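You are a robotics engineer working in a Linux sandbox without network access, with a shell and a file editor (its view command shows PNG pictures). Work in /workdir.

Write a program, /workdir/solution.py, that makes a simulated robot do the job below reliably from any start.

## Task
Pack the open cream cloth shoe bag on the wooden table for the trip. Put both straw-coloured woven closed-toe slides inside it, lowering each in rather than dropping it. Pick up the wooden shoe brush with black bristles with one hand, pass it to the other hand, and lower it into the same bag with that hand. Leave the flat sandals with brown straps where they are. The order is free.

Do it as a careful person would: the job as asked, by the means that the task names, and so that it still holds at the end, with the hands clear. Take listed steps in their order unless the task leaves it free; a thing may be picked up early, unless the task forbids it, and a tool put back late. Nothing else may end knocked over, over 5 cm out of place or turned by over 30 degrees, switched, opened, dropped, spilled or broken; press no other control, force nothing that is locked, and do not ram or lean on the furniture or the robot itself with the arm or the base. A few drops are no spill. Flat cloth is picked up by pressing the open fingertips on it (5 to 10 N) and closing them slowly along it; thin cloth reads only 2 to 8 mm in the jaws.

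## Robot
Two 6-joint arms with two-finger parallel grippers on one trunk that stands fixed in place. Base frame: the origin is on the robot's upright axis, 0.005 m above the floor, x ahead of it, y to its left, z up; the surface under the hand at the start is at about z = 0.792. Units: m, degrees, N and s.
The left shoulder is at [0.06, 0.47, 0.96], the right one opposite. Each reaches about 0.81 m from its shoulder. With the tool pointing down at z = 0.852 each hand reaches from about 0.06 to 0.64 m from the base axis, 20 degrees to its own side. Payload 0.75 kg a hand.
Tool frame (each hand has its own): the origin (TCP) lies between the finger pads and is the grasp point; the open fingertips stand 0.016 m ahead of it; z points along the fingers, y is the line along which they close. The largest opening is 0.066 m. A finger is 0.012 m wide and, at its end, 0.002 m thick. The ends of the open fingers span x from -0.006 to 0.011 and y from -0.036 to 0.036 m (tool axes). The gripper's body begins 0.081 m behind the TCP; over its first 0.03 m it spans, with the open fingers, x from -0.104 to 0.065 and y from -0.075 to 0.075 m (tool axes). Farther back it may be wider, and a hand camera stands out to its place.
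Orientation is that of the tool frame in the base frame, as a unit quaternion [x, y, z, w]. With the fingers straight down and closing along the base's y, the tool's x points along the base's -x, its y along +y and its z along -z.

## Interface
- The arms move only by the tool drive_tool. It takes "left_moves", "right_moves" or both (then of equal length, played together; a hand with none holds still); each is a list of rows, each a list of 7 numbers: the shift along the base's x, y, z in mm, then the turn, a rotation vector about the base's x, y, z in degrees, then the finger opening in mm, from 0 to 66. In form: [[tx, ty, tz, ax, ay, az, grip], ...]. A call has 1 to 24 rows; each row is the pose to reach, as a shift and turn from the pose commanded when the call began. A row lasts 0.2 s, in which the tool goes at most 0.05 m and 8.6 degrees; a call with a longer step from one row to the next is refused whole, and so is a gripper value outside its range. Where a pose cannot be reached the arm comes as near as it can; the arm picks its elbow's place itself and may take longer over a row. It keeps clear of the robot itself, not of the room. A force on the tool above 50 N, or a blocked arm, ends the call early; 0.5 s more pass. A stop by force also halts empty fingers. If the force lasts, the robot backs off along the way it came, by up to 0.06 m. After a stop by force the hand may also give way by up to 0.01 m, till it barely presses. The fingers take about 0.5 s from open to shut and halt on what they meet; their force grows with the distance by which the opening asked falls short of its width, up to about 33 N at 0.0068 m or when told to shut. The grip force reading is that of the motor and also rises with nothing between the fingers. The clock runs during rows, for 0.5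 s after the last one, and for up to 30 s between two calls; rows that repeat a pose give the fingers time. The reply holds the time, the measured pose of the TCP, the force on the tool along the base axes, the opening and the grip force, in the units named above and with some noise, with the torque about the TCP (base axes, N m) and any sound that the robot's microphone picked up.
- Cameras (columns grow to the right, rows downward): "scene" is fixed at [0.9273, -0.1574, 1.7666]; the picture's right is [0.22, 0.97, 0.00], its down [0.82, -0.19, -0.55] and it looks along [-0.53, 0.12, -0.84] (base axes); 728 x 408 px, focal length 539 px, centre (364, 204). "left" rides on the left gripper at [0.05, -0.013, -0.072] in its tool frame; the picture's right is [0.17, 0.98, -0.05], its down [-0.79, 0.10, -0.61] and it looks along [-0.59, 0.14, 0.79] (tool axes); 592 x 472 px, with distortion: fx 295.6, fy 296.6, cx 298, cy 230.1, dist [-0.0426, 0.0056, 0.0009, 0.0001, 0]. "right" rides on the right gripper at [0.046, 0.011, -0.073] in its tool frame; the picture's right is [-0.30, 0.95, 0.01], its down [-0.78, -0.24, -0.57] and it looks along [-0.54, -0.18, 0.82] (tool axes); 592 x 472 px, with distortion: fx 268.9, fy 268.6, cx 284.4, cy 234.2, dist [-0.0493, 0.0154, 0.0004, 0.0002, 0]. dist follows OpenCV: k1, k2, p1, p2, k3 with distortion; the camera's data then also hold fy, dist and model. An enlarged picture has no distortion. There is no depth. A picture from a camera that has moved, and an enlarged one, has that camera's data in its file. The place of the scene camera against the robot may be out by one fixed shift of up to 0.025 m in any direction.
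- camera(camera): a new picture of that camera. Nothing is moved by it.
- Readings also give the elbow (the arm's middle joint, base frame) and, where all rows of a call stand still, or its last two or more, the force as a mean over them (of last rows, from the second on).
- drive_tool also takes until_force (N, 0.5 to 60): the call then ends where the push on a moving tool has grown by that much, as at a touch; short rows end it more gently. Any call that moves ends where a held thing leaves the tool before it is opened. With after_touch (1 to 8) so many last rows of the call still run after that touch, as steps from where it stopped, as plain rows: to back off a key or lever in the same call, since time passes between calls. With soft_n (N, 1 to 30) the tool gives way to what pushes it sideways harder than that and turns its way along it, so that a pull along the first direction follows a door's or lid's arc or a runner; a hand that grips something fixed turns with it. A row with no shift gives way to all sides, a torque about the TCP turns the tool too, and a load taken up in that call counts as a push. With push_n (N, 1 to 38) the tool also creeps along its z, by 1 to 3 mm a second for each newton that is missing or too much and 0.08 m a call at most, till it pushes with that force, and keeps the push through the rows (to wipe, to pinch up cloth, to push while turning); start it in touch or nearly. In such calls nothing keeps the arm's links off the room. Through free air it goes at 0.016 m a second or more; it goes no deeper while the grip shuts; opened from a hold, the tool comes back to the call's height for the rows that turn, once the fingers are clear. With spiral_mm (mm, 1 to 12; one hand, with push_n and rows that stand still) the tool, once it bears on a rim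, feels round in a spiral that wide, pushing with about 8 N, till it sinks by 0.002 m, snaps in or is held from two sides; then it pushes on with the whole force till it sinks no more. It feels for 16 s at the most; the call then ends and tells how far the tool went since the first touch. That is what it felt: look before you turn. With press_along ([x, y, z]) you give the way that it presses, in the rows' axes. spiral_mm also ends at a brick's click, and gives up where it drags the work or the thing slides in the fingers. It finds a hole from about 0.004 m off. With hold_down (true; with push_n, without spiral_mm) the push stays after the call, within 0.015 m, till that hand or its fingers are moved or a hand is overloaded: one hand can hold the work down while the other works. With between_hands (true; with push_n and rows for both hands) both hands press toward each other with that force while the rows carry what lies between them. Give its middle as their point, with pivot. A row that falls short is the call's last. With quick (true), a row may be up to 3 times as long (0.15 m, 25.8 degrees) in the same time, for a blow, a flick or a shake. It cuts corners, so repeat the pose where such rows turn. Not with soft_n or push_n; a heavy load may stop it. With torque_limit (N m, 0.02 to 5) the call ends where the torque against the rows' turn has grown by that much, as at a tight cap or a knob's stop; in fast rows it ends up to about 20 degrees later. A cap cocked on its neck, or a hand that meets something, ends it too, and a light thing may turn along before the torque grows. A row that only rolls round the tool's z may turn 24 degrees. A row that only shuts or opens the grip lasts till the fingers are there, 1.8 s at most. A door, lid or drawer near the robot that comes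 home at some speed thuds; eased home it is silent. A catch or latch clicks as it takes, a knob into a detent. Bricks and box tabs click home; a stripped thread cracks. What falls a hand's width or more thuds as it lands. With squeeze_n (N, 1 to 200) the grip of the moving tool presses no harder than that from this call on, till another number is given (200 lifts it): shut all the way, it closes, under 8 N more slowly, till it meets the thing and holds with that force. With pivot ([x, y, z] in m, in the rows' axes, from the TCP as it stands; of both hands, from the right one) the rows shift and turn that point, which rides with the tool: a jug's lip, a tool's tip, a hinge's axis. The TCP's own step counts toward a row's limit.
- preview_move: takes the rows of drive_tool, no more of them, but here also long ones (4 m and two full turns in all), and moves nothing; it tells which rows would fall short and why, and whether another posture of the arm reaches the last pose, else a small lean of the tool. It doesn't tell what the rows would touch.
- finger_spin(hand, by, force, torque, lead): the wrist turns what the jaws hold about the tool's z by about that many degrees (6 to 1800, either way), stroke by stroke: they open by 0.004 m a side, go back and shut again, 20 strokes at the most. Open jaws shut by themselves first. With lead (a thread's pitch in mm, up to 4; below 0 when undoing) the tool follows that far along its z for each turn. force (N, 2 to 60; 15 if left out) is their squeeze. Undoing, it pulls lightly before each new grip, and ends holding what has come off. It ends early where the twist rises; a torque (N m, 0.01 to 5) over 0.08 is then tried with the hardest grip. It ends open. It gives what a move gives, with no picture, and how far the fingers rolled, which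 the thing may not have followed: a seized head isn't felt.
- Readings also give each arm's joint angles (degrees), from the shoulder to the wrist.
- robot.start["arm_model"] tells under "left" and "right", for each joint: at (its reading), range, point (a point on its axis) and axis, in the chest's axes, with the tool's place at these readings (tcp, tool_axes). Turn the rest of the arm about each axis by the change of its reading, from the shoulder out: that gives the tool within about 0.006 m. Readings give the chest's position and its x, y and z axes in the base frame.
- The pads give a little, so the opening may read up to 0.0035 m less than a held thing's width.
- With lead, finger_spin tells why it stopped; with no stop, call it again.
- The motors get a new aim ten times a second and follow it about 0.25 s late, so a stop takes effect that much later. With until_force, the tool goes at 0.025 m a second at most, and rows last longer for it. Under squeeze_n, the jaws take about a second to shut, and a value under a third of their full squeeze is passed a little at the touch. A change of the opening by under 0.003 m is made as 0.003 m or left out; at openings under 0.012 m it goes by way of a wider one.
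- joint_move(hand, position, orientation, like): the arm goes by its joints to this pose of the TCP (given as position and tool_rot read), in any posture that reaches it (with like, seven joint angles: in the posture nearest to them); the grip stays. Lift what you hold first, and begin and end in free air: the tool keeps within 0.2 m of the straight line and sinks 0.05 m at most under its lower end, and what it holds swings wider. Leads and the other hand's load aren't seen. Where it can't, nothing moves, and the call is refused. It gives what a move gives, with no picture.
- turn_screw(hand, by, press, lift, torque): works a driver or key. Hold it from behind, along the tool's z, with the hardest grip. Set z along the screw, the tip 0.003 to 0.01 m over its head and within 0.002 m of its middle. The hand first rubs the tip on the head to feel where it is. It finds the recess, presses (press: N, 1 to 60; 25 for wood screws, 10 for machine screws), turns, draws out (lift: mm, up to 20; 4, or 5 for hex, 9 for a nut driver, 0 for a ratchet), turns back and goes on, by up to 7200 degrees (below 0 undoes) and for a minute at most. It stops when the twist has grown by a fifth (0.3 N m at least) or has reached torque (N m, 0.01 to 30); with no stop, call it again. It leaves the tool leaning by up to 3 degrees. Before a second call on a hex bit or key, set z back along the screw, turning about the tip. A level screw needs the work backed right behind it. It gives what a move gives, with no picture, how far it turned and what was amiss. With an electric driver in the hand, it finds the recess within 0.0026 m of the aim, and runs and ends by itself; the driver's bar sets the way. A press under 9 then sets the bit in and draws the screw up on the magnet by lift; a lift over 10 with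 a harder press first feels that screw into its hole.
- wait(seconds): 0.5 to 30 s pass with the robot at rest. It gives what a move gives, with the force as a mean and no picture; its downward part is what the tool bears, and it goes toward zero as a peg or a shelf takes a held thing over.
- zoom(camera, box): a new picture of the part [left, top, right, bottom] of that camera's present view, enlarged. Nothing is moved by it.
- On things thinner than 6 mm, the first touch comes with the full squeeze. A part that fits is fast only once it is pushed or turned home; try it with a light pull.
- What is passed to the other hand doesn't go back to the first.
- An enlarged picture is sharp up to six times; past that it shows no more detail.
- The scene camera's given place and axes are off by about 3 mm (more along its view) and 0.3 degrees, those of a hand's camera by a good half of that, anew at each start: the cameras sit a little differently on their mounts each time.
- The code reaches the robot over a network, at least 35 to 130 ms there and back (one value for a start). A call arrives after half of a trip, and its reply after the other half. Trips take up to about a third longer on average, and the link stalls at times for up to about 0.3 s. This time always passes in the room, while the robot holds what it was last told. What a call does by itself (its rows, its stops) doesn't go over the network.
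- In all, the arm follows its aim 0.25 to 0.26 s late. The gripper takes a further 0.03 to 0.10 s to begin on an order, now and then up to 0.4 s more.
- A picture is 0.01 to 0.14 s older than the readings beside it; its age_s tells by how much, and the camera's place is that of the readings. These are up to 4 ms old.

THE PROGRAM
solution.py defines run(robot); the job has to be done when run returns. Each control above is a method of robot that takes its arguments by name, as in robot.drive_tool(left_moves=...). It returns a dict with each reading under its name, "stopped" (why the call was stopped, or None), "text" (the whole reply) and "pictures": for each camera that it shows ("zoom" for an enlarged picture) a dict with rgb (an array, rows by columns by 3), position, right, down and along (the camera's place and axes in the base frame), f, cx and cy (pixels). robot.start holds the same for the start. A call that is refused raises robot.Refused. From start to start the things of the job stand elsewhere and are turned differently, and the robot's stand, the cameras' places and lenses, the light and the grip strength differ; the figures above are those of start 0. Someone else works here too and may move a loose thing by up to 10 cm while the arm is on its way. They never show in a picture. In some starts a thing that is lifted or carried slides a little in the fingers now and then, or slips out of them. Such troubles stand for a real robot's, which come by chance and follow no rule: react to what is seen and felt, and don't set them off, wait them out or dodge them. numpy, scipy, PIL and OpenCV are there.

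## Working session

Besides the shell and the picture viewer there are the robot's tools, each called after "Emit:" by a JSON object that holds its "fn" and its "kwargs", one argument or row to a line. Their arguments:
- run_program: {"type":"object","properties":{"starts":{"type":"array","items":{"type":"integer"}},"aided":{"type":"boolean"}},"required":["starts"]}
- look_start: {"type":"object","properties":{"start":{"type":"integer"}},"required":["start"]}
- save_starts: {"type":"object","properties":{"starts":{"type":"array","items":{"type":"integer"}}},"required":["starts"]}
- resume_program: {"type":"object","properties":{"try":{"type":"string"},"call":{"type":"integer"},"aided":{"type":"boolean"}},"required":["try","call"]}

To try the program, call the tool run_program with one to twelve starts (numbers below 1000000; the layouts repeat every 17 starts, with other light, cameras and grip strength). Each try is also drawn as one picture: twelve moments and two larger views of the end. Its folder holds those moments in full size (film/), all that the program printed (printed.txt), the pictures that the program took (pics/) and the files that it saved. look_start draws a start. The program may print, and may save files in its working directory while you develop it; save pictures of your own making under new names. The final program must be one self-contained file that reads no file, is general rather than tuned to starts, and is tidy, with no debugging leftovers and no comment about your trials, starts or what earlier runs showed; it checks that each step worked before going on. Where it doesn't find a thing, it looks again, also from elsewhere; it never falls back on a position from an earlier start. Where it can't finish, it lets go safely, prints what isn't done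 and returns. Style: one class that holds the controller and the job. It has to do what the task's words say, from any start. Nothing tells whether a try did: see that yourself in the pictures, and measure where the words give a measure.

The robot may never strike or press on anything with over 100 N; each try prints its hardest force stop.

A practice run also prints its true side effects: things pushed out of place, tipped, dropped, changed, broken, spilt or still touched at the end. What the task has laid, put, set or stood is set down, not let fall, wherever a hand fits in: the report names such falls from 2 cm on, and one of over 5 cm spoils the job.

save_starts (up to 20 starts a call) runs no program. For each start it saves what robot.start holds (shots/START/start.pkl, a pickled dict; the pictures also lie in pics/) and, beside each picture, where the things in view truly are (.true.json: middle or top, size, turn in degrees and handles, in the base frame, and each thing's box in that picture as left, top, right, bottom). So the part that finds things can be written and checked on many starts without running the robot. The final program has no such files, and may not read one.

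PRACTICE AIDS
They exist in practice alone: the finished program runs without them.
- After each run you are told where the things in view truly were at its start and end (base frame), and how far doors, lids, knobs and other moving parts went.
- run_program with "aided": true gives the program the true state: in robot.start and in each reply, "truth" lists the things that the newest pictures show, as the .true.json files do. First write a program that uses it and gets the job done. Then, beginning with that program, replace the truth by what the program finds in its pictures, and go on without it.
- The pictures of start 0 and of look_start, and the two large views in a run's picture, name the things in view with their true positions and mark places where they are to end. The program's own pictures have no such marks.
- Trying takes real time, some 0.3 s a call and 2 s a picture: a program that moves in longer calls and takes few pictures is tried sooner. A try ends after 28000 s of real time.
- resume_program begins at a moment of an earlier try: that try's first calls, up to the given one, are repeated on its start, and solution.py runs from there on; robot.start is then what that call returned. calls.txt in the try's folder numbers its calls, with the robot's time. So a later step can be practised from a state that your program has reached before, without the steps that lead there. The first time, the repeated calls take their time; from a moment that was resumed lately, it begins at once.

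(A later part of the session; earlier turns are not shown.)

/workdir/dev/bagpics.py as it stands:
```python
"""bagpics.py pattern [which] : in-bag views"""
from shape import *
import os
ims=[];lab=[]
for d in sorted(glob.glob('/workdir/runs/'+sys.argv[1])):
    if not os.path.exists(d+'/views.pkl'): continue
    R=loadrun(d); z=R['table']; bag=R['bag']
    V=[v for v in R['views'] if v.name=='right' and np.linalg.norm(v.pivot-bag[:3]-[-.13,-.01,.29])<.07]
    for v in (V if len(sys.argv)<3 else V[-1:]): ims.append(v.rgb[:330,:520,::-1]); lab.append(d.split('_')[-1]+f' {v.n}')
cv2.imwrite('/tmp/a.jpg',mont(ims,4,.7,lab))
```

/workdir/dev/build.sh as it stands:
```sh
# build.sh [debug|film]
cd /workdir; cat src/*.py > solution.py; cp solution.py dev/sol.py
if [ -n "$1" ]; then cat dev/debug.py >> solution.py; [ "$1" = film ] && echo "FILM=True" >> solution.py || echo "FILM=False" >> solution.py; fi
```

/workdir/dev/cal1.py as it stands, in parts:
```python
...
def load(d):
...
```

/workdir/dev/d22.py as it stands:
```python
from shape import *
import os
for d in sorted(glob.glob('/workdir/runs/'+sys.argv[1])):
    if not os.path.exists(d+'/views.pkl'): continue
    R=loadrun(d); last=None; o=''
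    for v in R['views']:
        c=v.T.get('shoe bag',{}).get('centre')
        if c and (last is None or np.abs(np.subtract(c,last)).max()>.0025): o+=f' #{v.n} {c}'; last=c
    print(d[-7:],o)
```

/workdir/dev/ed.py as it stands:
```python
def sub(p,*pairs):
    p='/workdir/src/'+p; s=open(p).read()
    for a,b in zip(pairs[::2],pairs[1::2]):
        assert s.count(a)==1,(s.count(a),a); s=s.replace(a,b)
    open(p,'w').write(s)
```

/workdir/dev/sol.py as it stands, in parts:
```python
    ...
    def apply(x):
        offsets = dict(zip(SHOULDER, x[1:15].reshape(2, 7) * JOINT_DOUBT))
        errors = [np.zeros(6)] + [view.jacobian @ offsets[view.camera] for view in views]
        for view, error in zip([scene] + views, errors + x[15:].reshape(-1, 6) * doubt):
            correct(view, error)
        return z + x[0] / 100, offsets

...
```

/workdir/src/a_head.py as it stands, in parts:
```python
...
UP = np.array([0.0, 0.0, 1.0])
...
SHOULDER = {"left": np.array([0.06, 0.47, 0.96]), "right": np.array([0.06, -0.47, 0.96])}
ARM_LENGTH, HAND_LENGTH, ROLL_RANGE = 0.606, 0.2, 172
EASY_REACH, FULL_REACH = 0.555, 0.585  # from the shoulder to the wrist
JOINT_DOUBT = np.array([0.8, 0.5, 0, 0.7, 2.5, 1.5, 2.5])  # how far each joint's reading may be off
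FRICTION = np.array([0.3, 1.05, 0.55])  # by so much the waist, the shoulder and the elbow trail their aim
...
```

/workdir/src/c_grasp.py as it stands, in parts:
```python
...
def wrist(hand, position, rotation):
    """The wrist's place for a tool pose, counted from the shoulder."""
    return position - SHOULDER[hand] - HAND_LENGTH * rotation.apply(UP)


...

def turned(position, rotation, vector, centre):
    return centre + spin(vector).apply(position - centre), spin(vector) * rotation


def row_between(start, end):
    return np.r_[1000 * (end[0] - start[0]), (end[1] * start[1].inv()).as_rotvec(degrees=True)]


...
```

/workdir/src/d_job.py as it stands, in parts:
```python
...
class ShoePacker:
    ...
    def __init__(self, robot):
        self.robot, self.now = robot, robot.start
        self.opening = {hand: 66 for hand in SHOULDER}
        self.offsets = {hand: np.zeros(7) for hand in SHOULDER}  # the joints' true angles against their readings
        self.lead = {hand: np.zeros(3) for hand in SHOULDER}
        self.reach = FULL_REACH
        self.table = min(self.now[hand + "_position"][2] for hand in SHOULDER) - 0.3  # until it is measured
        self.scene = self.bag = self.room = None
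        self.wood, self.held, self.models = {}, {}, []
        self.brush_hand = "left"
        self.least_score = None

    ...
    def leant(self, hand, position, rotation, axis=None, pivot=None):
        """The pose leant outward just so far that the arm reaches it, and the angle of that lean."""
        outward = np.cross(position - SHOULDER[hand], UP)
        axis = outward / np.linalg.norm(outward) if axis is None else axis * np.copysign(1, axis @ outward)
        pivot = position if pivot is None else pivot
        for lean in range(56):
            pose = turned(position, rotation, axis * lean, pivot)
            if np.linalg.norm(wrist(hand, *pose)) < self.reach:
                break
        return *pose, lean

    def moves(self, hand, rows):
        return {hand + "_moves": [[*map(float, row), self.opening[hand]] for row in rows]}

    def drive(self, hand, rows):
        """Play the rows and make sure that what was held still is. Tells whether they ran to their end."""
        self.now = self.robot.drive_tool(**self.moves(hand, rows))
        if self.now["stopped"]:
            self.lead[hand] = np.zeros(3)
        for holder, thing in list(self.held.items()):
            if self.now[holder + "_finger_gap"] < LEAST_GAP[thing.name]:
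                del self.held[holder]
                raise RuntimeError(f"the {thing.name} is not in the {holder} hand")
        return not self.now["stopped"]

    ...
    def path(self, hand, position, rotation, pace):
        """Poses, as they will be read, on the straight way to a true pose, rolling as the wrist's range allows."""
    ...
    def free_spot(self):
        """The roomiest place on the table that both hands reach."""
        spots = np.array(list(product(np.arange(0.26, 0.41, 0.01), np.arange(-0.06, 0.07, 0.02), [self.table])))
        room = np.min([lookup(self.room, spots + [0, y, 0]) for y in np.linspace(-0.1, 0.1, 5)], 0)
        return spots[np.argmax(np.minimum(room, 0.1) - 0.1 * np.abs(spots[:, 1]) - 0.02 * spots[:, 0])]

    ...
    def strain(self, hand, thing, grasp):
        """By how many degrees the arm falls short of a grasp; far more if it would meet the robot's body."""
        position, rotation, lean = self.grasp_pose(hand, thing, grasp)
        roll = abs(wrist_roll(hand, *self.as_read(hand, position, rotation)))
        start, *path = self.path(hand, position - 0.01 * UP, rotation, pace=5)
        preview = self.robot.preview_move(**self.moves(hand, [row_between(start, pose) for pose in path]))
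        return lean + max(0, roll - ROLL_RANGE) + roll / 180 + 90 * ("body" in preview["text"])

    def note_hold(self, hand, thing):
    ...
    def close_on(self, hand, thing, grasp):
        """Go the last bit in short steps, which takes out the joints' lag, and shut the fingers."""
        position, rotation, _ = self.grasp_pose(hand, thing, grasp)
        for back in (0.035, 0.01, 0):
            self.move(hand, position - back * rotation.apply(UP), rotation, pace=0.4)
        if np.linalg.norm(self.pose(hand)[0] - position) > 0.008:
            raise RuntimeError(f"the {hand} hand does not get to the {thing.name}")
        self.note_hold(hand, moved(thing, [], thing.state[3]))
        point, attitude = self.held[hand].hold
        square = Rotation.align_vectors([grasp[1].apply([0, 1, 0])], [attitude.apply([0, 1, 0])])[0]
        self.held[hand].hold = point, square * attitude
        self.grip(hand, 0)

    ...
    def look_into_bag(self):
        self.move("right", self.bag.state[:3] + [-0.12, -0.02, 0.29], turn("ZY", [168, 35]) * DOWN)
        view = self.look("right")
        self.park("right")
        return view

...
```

```bash
cd /workdir/dev; cat > d31.py <<'E'
import pickle,numpy as np
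from scipy.spatial.transform import Rotation
O=[o for o in pickle.load(open('/workdir/runs/027_start0/body.pkl','rb')) if (o[5] and 'body' in o[6])]
def test(HULL,front,top):
    P=np.array([(x,s*y,z) for x,y,z in HULL for s in(1,-1)]); P=(P*np.linspace(0,1,11)[:,None,None]).reshape(-1,3); e=[]
    for o in O:
        q=Rotation.from_quat(o[4]).apply(P); q=q[q[:,2]+o[3]<top]; e.append(1000*(front-q[:,0].min()-o[5]-o[7]))
    e=np.array(e); print(np.percentile(e,[0,5,25,50,75,95,100]).round(),[(O[i][:4],round(e[i])) for i in np.argsort(e)[[0,1,2,3,-2,-1]]])
test([(.085,.03,-.14),(-.135,.03,-.14),(.02,.095,-.12),(-.02,.095,-.12),(0,.05,-.02)],.165,.9)
test([(.085,.03,-.14),(-.135,.03,-.14),(0,.1,-.12),(0,.055,-.02)],.165,.9)
test([(.085,.03,-.15),(-.135,.03,-.14),(0,.1,-.13),(0,.06,-.03)],.167,.9)
test([(.08,.03,-.15),(-.13,.03,-.14),(0,.095,-.13),(0,.055,-.03)],.17,.9)
E
python d31.py
```

```text
[-29. -21. -14.   6.  19.  57. 118.] [((-30, -25, 0, 0.83), -29), ((30, -25, 0, 0.83), -29), ((30, -25, 0, 0.78), -29), ((-30, -25, 0, 0.78), -29), ((150, 25, 0, 0.83), 102), ((0, 45, 0, 0.83), 118)]
[-27. -20. -10.   4.  20.  46. 118.] [((-30, -25, 0, 0.83), -27), ((-30, -25, 0, 0.78), -27), ((30, -25, 0, 0.78), -27), ((30, -25, 0, 0.83), -27), ((150, 25, 0, 0.83), 102), ((0, 45, 0, 0.83), 118)]
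[-27. -22. -10.   6.  22.  52. 127.] [((-30, -25, 0, 0.83), -27), ((-30, -25, 0, 0.78), -27), ((30, -25, 0, 0.78), -27), ((30, -25, 0, 0.83), -27), ((150, 25, 0, 0.83), 104), ((0, 45, 0, 0.83), 127)]
[-26. -21. -10.   6.  21.  51. 127.] [((-30, -25, 0, 0.83), -26), ((-30, -25, 0, 0.78), -26), ((30, -25, 0, 0.78), -26), ((30, -25, 0, 0.83), -26), ((150, 25, 0, 0.83), 103), ((0, 45, 0, 0.83), 127)]
```

```bash
cd /workdir/dev; cat > d31.py <<'E'
import pickle,numpy as np
from scipy.spatial.transform import Rotation
O=[o for o in pickle.load(open('/workdir/runs/027_start0/body.pkl','rb')) if (o[5] and 'body' in o[6])]
def test(HULL,front,top):
    P=np.concatenate([np.linspace((0,.036*s,.016),np.multiply(HULL,(1,s,1)),9) for s in(1,-1)]).reshape(-1,3); e=[]
    for o in O:
        q=Rotation.from_quat(o[4]).apply(P); q=q[q[:,2]+o[3]<top]; e.append(1000*(front-q[:,0].min()-o[5]-o[7]))
    e=np.array(e); print(np.percentile(e,[0,5,25,50,75,95,100]).round(),[(O[i][:4],round(e[i])) for i in np.argsort(e)[[0,1,2,3,-2,-1]]])
for top in(.86,.87,.88):
  test([(.065,.03,-.1),(-.115,.03,-.1),(0,.078,-.09)],.18,top)
  test([(.065,.04,-.11),(-.115,.03,-.1),(0,.08,-.09)],.183,top)
E
python d31.py
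```

```text
[-28.  -6.  -1.   4.  12.  33.  91.] [((60, 45, 0, 0.73), -28), ((0, 45, 0, 0.73), -24), ((90, 45, 0, 0.73), -21), ((30, 45, 0, 0.73), -19), ((180, 0, 25, 0.78), 90), ((0, 45, 0, 0.83), 91)]
[-16.  -3.   2.   8.  18.  37.  93.] [((90, 45, 0, 0.73), -16), ((0, 45, 0, 0.73), -14), ((60, 45, 0, 0.73), -12), ((120, 45, 0, 0.73), -7), ((0, 45, 0, 0.83), 84), ((180, 0, 25, 0.78), 93)]
[-28.  -6.  -1.   5.  15.  40.  91.] [((60, 45, 0, 0.73), -28), ((0, 45, 0, 0.73), -24), ((90, 45, 0, 0.73), -21), ((30, 45, 0, 0.73), -19), ((180, 0, 25, 0.78), 90), ((0, 45, 0, 0.83), 91)]
[-16.  -3.   2.  10.  20.  43. 101.] [((90, 45, 0, 0.73), -16), ((0, 45, 0, 0.73), -14), ((60, 45, 0, 0.73), -12), ((120, 45, 0, 0.73), -7), ((180, 0, 25, 0.78), 93), ((0, 45, 0, 0.83), 101)]
[-28.  -6.  -1.   5.  18.  43. 102.] [((60, 45, 0, 0.73), -28), ((0, 45, 0, 0.73), -24), ((90, 45, 0, 0.73), -21), ((30, 45, 0, 0.73), -19), ((0, 45, 0, 0.83), 91), ((150, 25, 0, 0.83), 102)]
[-16.  -3.   2.  10.  23.  52. 105.] [((90, 45, 0, 0.73), -16), ((0, 45, 0, 0.73), -14), ((60, 45, 0, 0.73), -12), ((120, 45, 0, 0.73), -7), ((0, 45, 0, 0.83), 101), ((150, 25, 0, 0.83), 105)]
```

```bash
cd /workdir/dev; python - <<'E'
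from ed import sub
sub('a_head.py','JOINT_DOUBT =','''DECK_FRONT, DECK_TOP = 0.19, 0.87  # the plate that the arms stand on, with some room to spare
HAND_CORNERS = np.array([[0.065, 0.04, -0.11], [-0.115, 0.03, -0.1], [0, 0.08, -0.09]])
JOINT_DOUBT =''')
sub('c_grasp.py','def turned(','''def meets_deck(position, rotation):
    hull = np.linspace([0, 0.036, 0.016], HAND_CORNERS, 9).reshape(-1, 3)
    x, _, z = (position + rotation.apply(np.r_[hull, hull * [1, -1, 1]])).T
    return np.any((x < DECK_FRONT) & (z < DECK_TOP))


def turned(''')
sub('d_job.py','''        """The pose leant outward just so far that the arm reaches it, and the angle of that lean."""''','''        """The pose leant just so far that the arm reaches it clear of the robot's deck, and the angle of that lean."""''',
'''        pivot = position if pivot is None else pivot
        for lean in range(56):
            pose = turned(position, rotation, axis * lean, pivot)
            if np.linalg.norm(wrist(hand, *pose)) < self.reach:
                break
''','''        pivot, pose = position if pivot is None else pivot, (position, rotation)
        for lean in range(56):
            if np.linalg.norm(wrist(hand, *pose)) > self.reach:
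                pose = turned(*pose, axis, pivot)
            elif meets_deck(*pose) and lean < 35:
                pose = turned(*pose, [0, 1, 0], pivot)
            else:
                break
''','''        """By how many degrees the arm falls short of a grasp; far more if it would meet the robot's body."""
''','''        """By how many degrees the arm falls short of a grasp. One that it has missed before counts as worse."""
''','''        start, *path = self.path(hand, position - 0.01 * UP, rotation, pace=5)
        preview = self.robot.preview_move(**self.moves(hand, [row_between(start, pose) for pose in path]))
        return lean + max(0, roll - ROLL_RANGE) + roll / 180 + 90 * ("body" in preview["text"])
''','''        misses = sum(np.linalg.norm(position - missed) < 0.02 for missed in self.missed[hand])
        return lean + max(0, roll - ROLL_RANGE) + roll / 180 + 20 * misses
''','''    def moves(self, hand, rows):
        return {hand + "_moves": [[*map(float, row), self.opening[hand]] for row in rows]}

''','','self.robot.drive_tool(**self.moves(hand, rows))','self.robot.drive_tool(**{hand + "_moves": [[*map(float, row), self.opening[hand]] for row in rows]})',
'''> 0.008:
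            raise RuntimeError(f"the {hand} hand does''','''> 0.008:
            self.missed[hand].append(position)
            raise RuntimeError(f"the {hand} hand does''',
'''        self.reach = FULL_REACH
''','''        self.missed = {hand: [] for hand in SHOULDER}
        self.reach = FULL_REACH
''','np.arange(0.26, 0.41, 0.01)','np.arange(0.29, 0.41, 0.01)')
E
sh build.sh film; python bagpics.py '026_*' last; python d22.py '026_*'; python tr.py 026_start120 200 260 | grep -v "^colour_in\|^clear_h" | cut -c1-200 | tail -22
```

```text
tart106  #4 [0.67, -0.12, 0.841]
tart108  #4 [0.659, -0.367, 0.85] #225 [0.657, -0.37, 0.849]
start11  #4 [0.678, -0.135, 0.843] #173 [0.674, -0.138, 0.843]
tart114  #4 [0.637, -0.119, 0.834] #107 [0.633, -0.123, 0.834]
tart115  #4 [0.532, -0.128, 0.738]
tart120  #4 [0.569, -0.05, 0.771] #226 [0.567, -0.058, 0.77]
tart122  #4 [0.658, -0.066, 0.83] #291 [0.656, -0.069, 0.829]
_start2  #4 [0.622, -0.063, 0.751]
_start3  #4 [0.658, -0.066, 0.83] #110 [0.654, -0.065, 0.83]
_start7  #4 [0.578, -0.029, 0.752] #362 [0.576, -0.033, 0.752]

#200 cam l shoe b[0.289 0.001 0.807]90/2 
follow -> brush[0.284 0.004 0.787 -90 1 -2] s1.00 
close_on right 
let_go left 
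carry right [ 0.582 -0.177  0.885] . -> brush[0.584 -0.192 0.881 179 -1 6] s1.00 
#214 cam s shoe b[0.587 -0.19 0.899]-1/7 
carry right [ 0.582 -0.185  0.802] . -> brush[0.582 -0.187 0.803 -179 0 0] s1.00 
#216 cam s shoe b[0.584 -0.188 0.821]1/2 
carry right [ 0.582 -0.199  0.768] . -> brush[0.588 -0.2 0.778 -179 2 -0] s1.00 
#218 cam s left w[0.536 -0.143 0.77]90/0 shoe b[0.589 -0.2 0.796]1/2 
let_go right 
brush_packed 
#226 cam r left w[0.535 -0.142 0.77]90/0 shoe b[0.581 -0.276 0.768]3/125 
maxrss 301 
```

View /tmp/a.jpg

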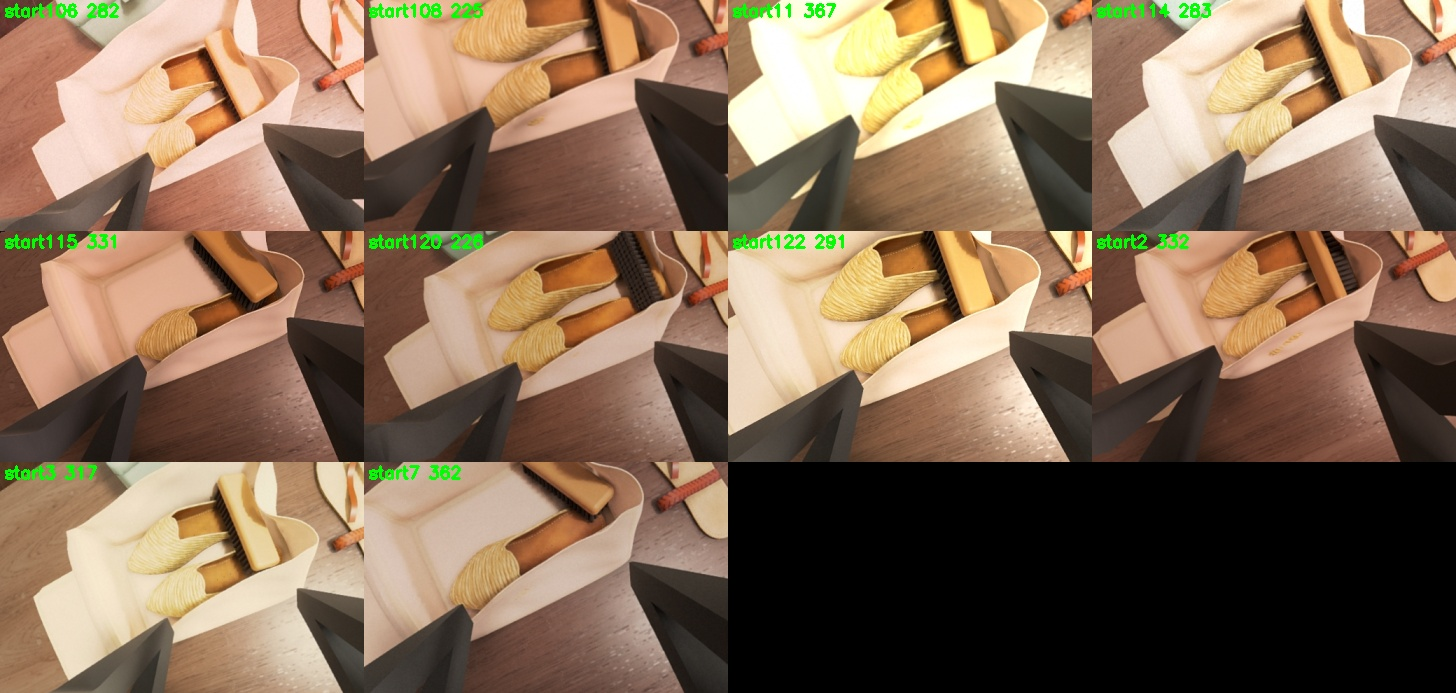

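```bash
cd /workdir/dev; python - <<'E'
from ed import sub
sub('d_job.py','[-0.12, -0.02, 0.29]','[-0.135, -0.02, 0.32]')
E
sed -i 's/\[-.13,-.01,.29\]/[-.135,-.015,.305]/' d2[14].py bagpics.py; sh build.sh film
```

```text
(no output)
```

Emit:
{"fn": "run_program", "kwargs": {
  "starts": [7,115,109,126,13,130,131,133,134,135],
  "aided": true
}}

```text
start 7: the program ran to its end; ended at 697 s after 347 calls; force stops 0; side effects: none; picture: runs/028_start7/film.png
truly, at the start (base frame, m): left woven slide middle [0.33, -0.062, 0.75], turned 173.0 degrees; shoe bag middle [0.578, -0.029, 0.752]; right woven slide middle [0.229, 0.146, 0.75], turned 94.0 degrees; shoe brush middle [0.454, 0.355, 0.738], turned -63.0 degrees
truly, at the end (base frame, m): left woven slide middle [0.536, -0.12, 0.751], turned 92.0 degrees; shoe bag middle [0.575, -0.033, 0.752]; right woven slide middle [0.626, -0.122, 0.751], turned 92.0 degrees; shoe brush middle [0.592, -0.202, 0.761], turned 172.0 degrees; lid middle [0.619, 0.426, 0.857], turned 109.0 degrees; left sandal plait middle [0.527, -0.351, 0.732], its own corners [[0.523, -0.407, 0.73], [0.539, -0.406, 0.73], [0.535, -0.351, 0.73], [0.519, -0.352, 0.73]], 77% lying open; right sandal plait middle [0.529, -0.532, 0.732], its own corners [[0.54, -0.476, 0.73], [0.524, -0.475, 0.73], [0.521, -0.53, 0.73], [0.537, -0.531, 0.73]], 75% lying open; deodorant can middle [0.619, 0.426, 0.793], turned 109.0 degrees
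truly, parts that move: wash case lid turns from 0 (shut) to 110 (open) degrees: -0 at the start, -0 to -0 on the way, -0 at the end
While packing the second slide: the slide is not in the right hand
While packing the brush: the brush is not in the left hand
While packing the brush: the brush is not in the left hand

start 115: the program ran to its end; ended at 505 s after 231 calls; force stops 0; side effects: none; picture: runs/028_start115/film.png
truly, at the start (base frame, m): left woven slide middle [0.286, -0.295, 0.734], turned -94.0 degrees; shoe bag middle [0.532, -0.128, 0.738]; right woven slide middle [0.263, -0.006, 0.734], turned -95.0 degrees; shoe brush middle [0.417, 0.255, 0.726], turned 3.0 degrees; left sandal plait middle [0.462, -0.437, 0.718], its own corners [[0.454, -0.491, 0.717], [0.47, -0.491, 0.717], [0.47, -0.438, 0.717], [0.454, -0.438, 0.717]], 77% lying open; shampoo bottle flip lid middle [0.521, 0.439, 0.892], turned to -0.0 degrees (shut 0.0, open 150.0); left sandal outer strap middle [0.525, -0.455, 0.719], its own corners [[0.563, -0.476, 0.727], [0.566, -0.468, 0.727], [0.486, -0.433, 0.716], [0.483, -0.441, 0.716]], 100% lying open; left braided sandal middle [0.501, -0.466, 0.718], turned 0.0 degrees; left sandal inner strap middle [0.523, -0.486, 0.729], its own corners [[0.565, -0.487, 0.727], [0.564, -0.479, 0.727], [0.484, -0.485, 0.716], [0.485, -0.493, 0.716]], 100% lying open
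truly, at the end (base frame, m): left woven slide middle [0.483, -0.218, 0.734], turned 86.0 degrees; shoe bag middle [0.528, -0.134, 0.738]; right woven slide middle [0.57, -0.218, 0.734], turned 86.0 degrees; shoe brush middle [0.533, -0.297, 0.747], turned 172.0 degrees; shampoo bottle flip lid middle [0.521, 0.439, 0.892], turned to -0.0 degrees (shut 0.0, open 150.0); shampoo bottle middle [0.521, 0.439, 0.797], turned -170.0 degrees; left sandal plait middle [0.462, -0.437, 0.718], its own corners [[0.454, -0.491, 0.717], [0.47, -0.491, 0.717], [0.47, -0.438, 0.717], [0.454, -0.438, 0.717]], 77% lying open; left sandal inner strap middle [0.523, -0.486, 0.729], its own corners [[0.565, -0.487, 0.727], [0.564, -0.479, 0.727], [0.484, -0.485, 0.716], [0.485, -0.493, 0.716]], 100% lying open; left braided sandal middle [0.501, -0.466, 0.718], turned 0.0 degrees; left sandal outer strap middle [0.525, -0.455, 0.719], its own corners [[0.563, -0.476, 0.727], [0.566, -0.468, 0.727], [0.486, -0.433, 0.716], [0.483, -0.441, 0.716]], 100% lying open; right sandal plait middle [0.453, -0.612, 0.718], its own corners [[0.467, -0.559, 0.717], [0.452, -0.557, 0.717], [0.445, -0.61, 0.717], [0.461, -0.612, 0.717]], 75% lying open; right sandal inner strap middle [0.519, -0.57, 0.729], its own corners [[0.559, -0.582, 0.727], [0.561, -0.574, 0.727], [0.482, -0.559, 0.716], [0.481, -0.567, 0.716]], 100% lying open; right sandal outer strap middle [0.515, -0.602, 0.729], its own corners [[0.56, -0.593, 0.727], [0.557, -0.585, 0.727], [0.474, -0.61, 0.716], [0.476, -0.618, 0.716]], 100% lying open; right braided sandal middle [0.495, -0.587, 0.718], turned -7.0 degrees
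truly, parts that move: shampoo bottle flip lid turns from 0 (shut) to 150 (open) degrees: -0 at the start, -0 to -0 on the way, -0 at the end; wash case lid turns from 0 (shut) to 110 (open) degrees: -0 at the start, -0 to -0 on the way, -0 at the end

start 109: the program ran to its end; ended at 653 s after 303 calls; force stops 0; side effects: none; picture: runs/028_start109/film.png
truly, at the start (base frame, m): left woven slide middle [0.33, -0.062, 0.75], turned 173.0 degrees; shoe bag middle [0.578, -0.029, 0.752]; right woven slide middle [0.229, 0.146, 0.75], turned 94.0 degrees; shoe brush middle [0.454, 0.356, 0.738], turned -63.0 degrees; lid middle [0.619, 0.427, 0.857], turned 109.0 degrees
truly, at the end (base frame, m): left woven slide middle [0.527, -0.127, 0.751], turned 91.0 degrees; shoe bag middle [0.555, -0.053, 0.75]; right woven slide middle [0.611, -0.136, 0.755], turned 86.0 degrees; shoe brush middle [0.56, -0.21, 0.765], turned 152.0 degrees; travel bottle cap middle [0.548, 0.549, 0.817], turned -166.0 degrees; lid middle [0.619, 0.427, 0.857], turned 109.0 degrees; left sandal plait middle [0.527, -0.351, 0.732], its own corners [[0.523, -0.407, 0.73], [0.539, -0.406, 0.73], [0.536, -0.351, 0.73], [0.519, -0.352, 0.73]], 77% lying open; travel bottle middle [0.548, 0.549, 0.769], turned -166.0 degrees; right sandal plait middle [0.529, -0.531, 0.732], its own corners [[0.541, -0.476, 0.73], [0.524, -0.475, 0.73], [0.521, -0.53, 0.73], [0.538, -0.531, 0.73]], 75% lying open; deodorant can middle [0.619, 0.427, 0.793], turned 109.0 degrees
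truly, parts that move: wash case lid turns from 0 (shut) to 110 (open) degrees: -0 at the start, -0 to -0 on the way, -0 at the end

start 126: the program ran to its end; ended at 565 s after 261 calls; force stops 0; side effects: none; picture: runs/028_start126/film.png
truly, at the start (base frame, m): left woven slide middle [0.33, -0.062, 0.75], turned 173.0 degrees; shoe bag middle [0.578, -0.029, 0.752]; right woven slide middle [0.229, 0.146, 0.75], turned 94.0 degrees; shoe brush middle [0.454, 0.355, 0.738], turned -63.0 degrees; lid middle [0.619, 0.426, 0.857], turned 109.0 degrees
truly, at the end (base frame, m): left woven slide middle [0.55, -0.122, 0.751], turned 95.0 degrees; shoe bag middle [0.575, -0.038, 0.75]; right woven slide middle [0.632, -0.117, 0.755], turned 85.0 degrees; shoe brush middle [0.589, -0.191, 0.767], turned 154.0 degrees; travel bottle cap middle [0.548, 0.549, 0.817], turned -166.0 degrees; lid middle [0.619, 0.426, 0.857], turned 109.0 degrees; travel bottle middle [0.548, 0.549, 0.769], turned -166.0 degrees; left sandal plait middle [0.527, -0.351, 0.732], its own corners [[0.523, -0.407, 0.73], [0.539, -0.406, 0.73], [0.535, -0.351, 0.73], [0.519, -0.352, 0.73]], 77% lying open; right sandal plait middle [0.529, -0.532, 0.732], its own corners [[0.54, -0.476, 0.73], [0.524, -0.475, 0.73], [0.521, -0.53, 0.73], [0.537, -0.531, 0.73]], 75% lying open; deodorant can middle [0.619, 0.426, 0.793], turned 109.0 degrees
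truly, parts that move: wash case lid turns from 0 (shut) to 110 (open) degrees: -0 at the start, -0 to -0 on the way, -0 at the end

start 13: the program ran to its end; ended at 503 s after 229 calls; force stops 0; side effects: none; picture: runs/028_start13/film.png
truly, at the start (base frame, m): left woven slide middle [0.286, -0.295, 0.734], turned -94.0 degrees; shoe bag middle [0.532, -0.128, 0.738]; right woven slide middle [0.263, -0.006, 0.734], turned -95.0 degrees; shoe brush middle [0.417, 0.255, 0.726], turned 3.0 degrees; left sandal plait middle [0.462, -0.437, 0.718], its own corners [[0.454, -0.491, 0.717], [0.47, -0.491, 0.717], [0.47, -0.438, 0.717], [0.454, -0.438, 0.717]], 77% lying open; left sandal outer strap middle [0.525, -0.455, 0.719], its own corners [[0.563, -0.476, 0.727], [0.566, -0.468, 0.727], [0.486, -0.433, 0.716], [0.483, -0.441, 0.716]], 100% lying open; wash case lid middle [0.734, -0.228, 0.793], turned to -0.0 degrees (shut 0.0, open 110.0); left braided sandal middle [0.501, -0.466, 0.718], turned 0.0 degrees; shampoo bottle flip lid middle [0.521, 0.439, 0.892], turned to -0.0 degrees (shut 0.0, open 150.0); left sandal inner strap middle [0.523, -0.486, 0.729], its own corners [[0.565, -0.487, 0.727], [0.564, -0.479, 0.727], [0.484, -0.485, 0.716], [0.485, -0.493, 0.716]], 100% lying open; lid middle [0.622, 0.353, 0.79], turned -163.0 degrees
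truly, at the end (base frame, m): left woven slide middle [0.486, -0.214, 0.734], turned 87.0 degrees; shoe bag middle [0.53, -0.132, 0.737]; right woven slide middle [0.573, -0.216, 0.734], turned 87.0 degrees; shoe brush middle [0.535, -0.283, 0.75], turned 166.0 degrees; shampoo bottle flip lid middle [0.521, 0.439, 0.892], turned to -0.0 degrees (shut 0.0, open 150.0); shampoo bottle middle [0.521, 0.439, 0.797], turned -170.0 degrees; left sandal plait middle [0.462, -0.437, 0.718], its own corners [[0.454, -0.491, 0.717], [0.47, -0.491, 0.717], [0.47, -0.438, 0.717], [0.454, -0.438, 0.717]], 77% lying open; left sandal inner strap middle [0.523, -0.486, 0.729], its own corners [[0.565, -0.487, 0.727], [0.564, -0.479, 0.727], [0.484, -0.485, 0.716], [0.485, -0.493, 0.716]], 100% lying open; left braided sandal middle [0.501, -0.466, 0.718], turned 0.0 degrees; left sandal outer strap middle [0.525, -0.455, 0.719], its own corners [[0.563, -0.476, 0.727], [0.566, -0.468, 0.727], [0.486, -0.433, 0.716], [0.483, -0.441, 0.716]], 100% lying open; right sandal plait middle [0.453, -0.612, 0.718], its own corners [[0.467, -0.559, 0.717], [0.452, -0.557, 0.717], [0.445, -0.61, 0.717], [0.461, -0.612, 0.717]], 75% lying open; right sandal inner strap middle [0.519, -0.57, 0.729], its own corners [[0.559, -0.582, 0.727], [0.561, -0.574, 0.727], [0.482, -0.559, 0.716], [0.481, -0.567, 0.716]], 100% lying open; right sandal outer strap middle [0.515, -0.602, 0.729], its own corners [[0.56, -0.593, 0.727], [0.557, -0.585, 0.727], [0.474, -0.61, 0.716], [0.476, -0.618, 0.716]], 100% lying open; right braided sandal middle [0.495, -0.587, 0.718], turned -7.0 degrees; lid middle [0.622, 0.353, 0.79], turned -163.0 degrees
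truly, parts that move: wash case lid turns from 0 (shut) to 110 (open) degrees: -0 at the start, -0 to -0 on the way, -0 at the end; shampoo bottle flip lid turns from 0 (shut) to 150 (open) degrees: -0 at the start, -0 to -0 on the way, -0 at the end

start 130: the program ran to its end; ended at 561 s after 262 calls; force stops 0; side effects: none; picture: runs/028_start130/film.png
truly, at the start (base frame, m): left woven slide middle [0.394, -0.445, 0.838], turned -102.0 degrees; shoe bag middle [0.678, -0.135, 0.843]; right woven slide middle [0.402, -0.045, 0.838], turned 147.0 degrees; shoe brush middle [0.682, 0.268, 0.828], turned 47.0 degrees
truly, at the end (base frame, m): left woven slide middle [0.734, -0.23, 0.838], turned 92.0 degrees; shoe bag middle [0.675, -0.139, 0.842]; right woven slide middle [0.635, -0.238, 0.838], turned 92.0 degrees; shoe brush middle [0.691, -0.319, 0.85], turned 5.0 degrees
truly, parts that move: wash case lid turns from 0 (shut) to 110 (open) degrees: -0 at the start, -0 to -0 on the way, -0 at the end

start 131: the program ran to its end; ended at 503 s after 226 calls; force stops 0; side effects: none; picture: runs/028_start131/film.png
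truly, at the start (base frame, m): left woven slide middle [0.378, -0.248, 0.832], turned 84.0 degrees; shoe bag middle [0.637, -0.119, 0.834]; right woven slide middle [0.337, 0.09, 0.832], turned 140.0 degrees; shoe brush middle [0.549, 0.322, 0.821], turned 89.0 degrees
truly, at the end (base frame, m): left woven slide middle [0.595, -0.215, 0.832], turned 91.0 degrees; shoe bag middle [0.634, -0.124, 0.834]; right woven slide middle [0.688, -0.211, 0.832], turned 92.0 degrees; shoe brush middle [0.653, -0.306, 0.845], turned -2.0 degrees
truly, parts that move: wash case lid turns from 0 (shut) to 110 (open) degrees: -0 at the start, -0 to -0 on the way, -0 at the end

start 133: the program ran to its end; ended at 560 s after 259 calls; force stops 0; side effects: none; picture: runs/028_start133/film.png
truly, at the start (base frame, m): left woven slide middle [0.373, -0.353, 0.83], turned 99.0 degrees; shoe bag middle [0.676, -0.126, 0.835]; right woven slide middle [0.297, 0.167, 0.83], turned -79.0 degrees; shoe brush middle [0.643, 0.212, 0.821], turned 3.0 degrees
truly, at the end (base frame, m): left woven slide middle [0.64, -0.231, 0.83], turned 96.0 degrees; shoe bag middle [0.681, -0.128, 0.831]; right woven slide middle [0.747, -0.209, 0.832], turned 106.0 degrees; shoe brush middle [0.699, -0.297, 0.849], turned 172.0 degrees
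truly, parts that move: wash case lid turns from 0 (shut) to 110 (open) degrees: -0 at the start, -0 to -0 on the way, -0 at the end

start 134: the program ran to its end; ended at 506 s after 229 calls; force stops 0; side effects: none; picture: runs/028_start134/film.png
truly, at the start (base frame, m): left woven slide middle [0.297, -0.325, 0.82], turned -94.0 degrees; shoe bag middle [0.677, -0.18, 0.822]; right woven slide middle [0.403, -0.014, 0.82], turned -127.0 degrees; shoe brush middle [0.596, 0.25, 0.807], turned 146.0 degrees
truly, at the end (base frame, m): left woven slide middle [0.622, -0.267, 0.82], turned 84.0 degrees; shoe bag middle [0.675, -0.183, 0.822]; right woven slide middle [0.716, -0.278, 0.82], turned 86.0 degrees; shoe brush middle [0.663, -0.362, 0.83], turned -14.0 degrees
truly, parts that move: wash case lid turns from 0 (shut) to 110 (open) degrees: -0 at the start, -0 to -0 on the way, -0 at the end

start 135: the program ran to its end; ended at 653 s after 304 calls; force stops 0; side effects: none; picture: runs/028_start135/film.png
truly, at the start (base frame, m): left woven slide middle [0.453, -0.184, 0.833], turned 93.0 degrees; shoe bag middle [0.709, -0.13, 0.836]; right woven slide middle [0.333, -0.043, 0.833], turned 84.0 degrees; shoe brush middle [0.592, 0.24, 0.822], turned 67.0 degrees
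truly, at the end (base frame, m): left woven slide middle [0.782, -0.218, 0.834], turned 92.0 degrees; shoe bag middle [0.711, -0.135, 0.833]; right woven slide middle [0.67, -0.224, 0.834], turned 96.0 degrees; shoe brush middle [0.734, -0.304, 0.848], turned -4.0 degrees; trinket box lid middle [0.573, 0.454, 0.883], turned 4.0 degrees; trinket box middle [0.573, 0.454, 0.834], turned 4.0 degrees
truly, parts that move: wash case lid turns from 0 (shut) to 110 (open) degrees: -0 at the start, -0 to -0 on the way, -0 at the end
While packing the first slide: the slide is no longer where it was
```

```bash
cd /workdir/dev; python bagpics.py '028_*' last; python d22.py '028_*'; sh build.sh; cp ../solution.py solution_v2_clean.py; cp -r ../src src_v2; sh build.sh film
```

```text
tart109  #4 [0.578, -0.029, 0.752] #111 [0.568, -0.042, 0.752] #221 [0.555, -0.051, 0.751]
tart115  #4 [0.532, -0.128, 0.738] #229 [0.528, -0.134, 0.738]
tart126  #4 [0.578, -0.029, 0.752] #111 [0.572, -0.032, 0.751] #259 [0.575, -0.038, 0.75]
start13  #4 [0.532, -0.128, 0.738] #227 [0.53, -0.132, 0.737]
tart130  #4 [0.678, -0.135, 0.843] #108 [0.675, -0.138, 0.843]
tart131  #4 [0.637, -0.119, 0.834] #107 [0.634, -0.122, 0.834]
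tart133  #4 [0.676, -0.126, 0.835] #198 [0.681, -0.126, 0.831]
tart134  #4 [0.677, -0.18, 0.822] #227 [0.675, -0.183, 0.822]
tart135  #4 [0.709, -0.13, 0.836] #212 [0.712, -0.131, 0.835] #302 [0.711, -0.135, 0.833]
_start7  #4 [0.578, -0.029, 0.752] #345 [0.575, -0.033, 0.752]
```

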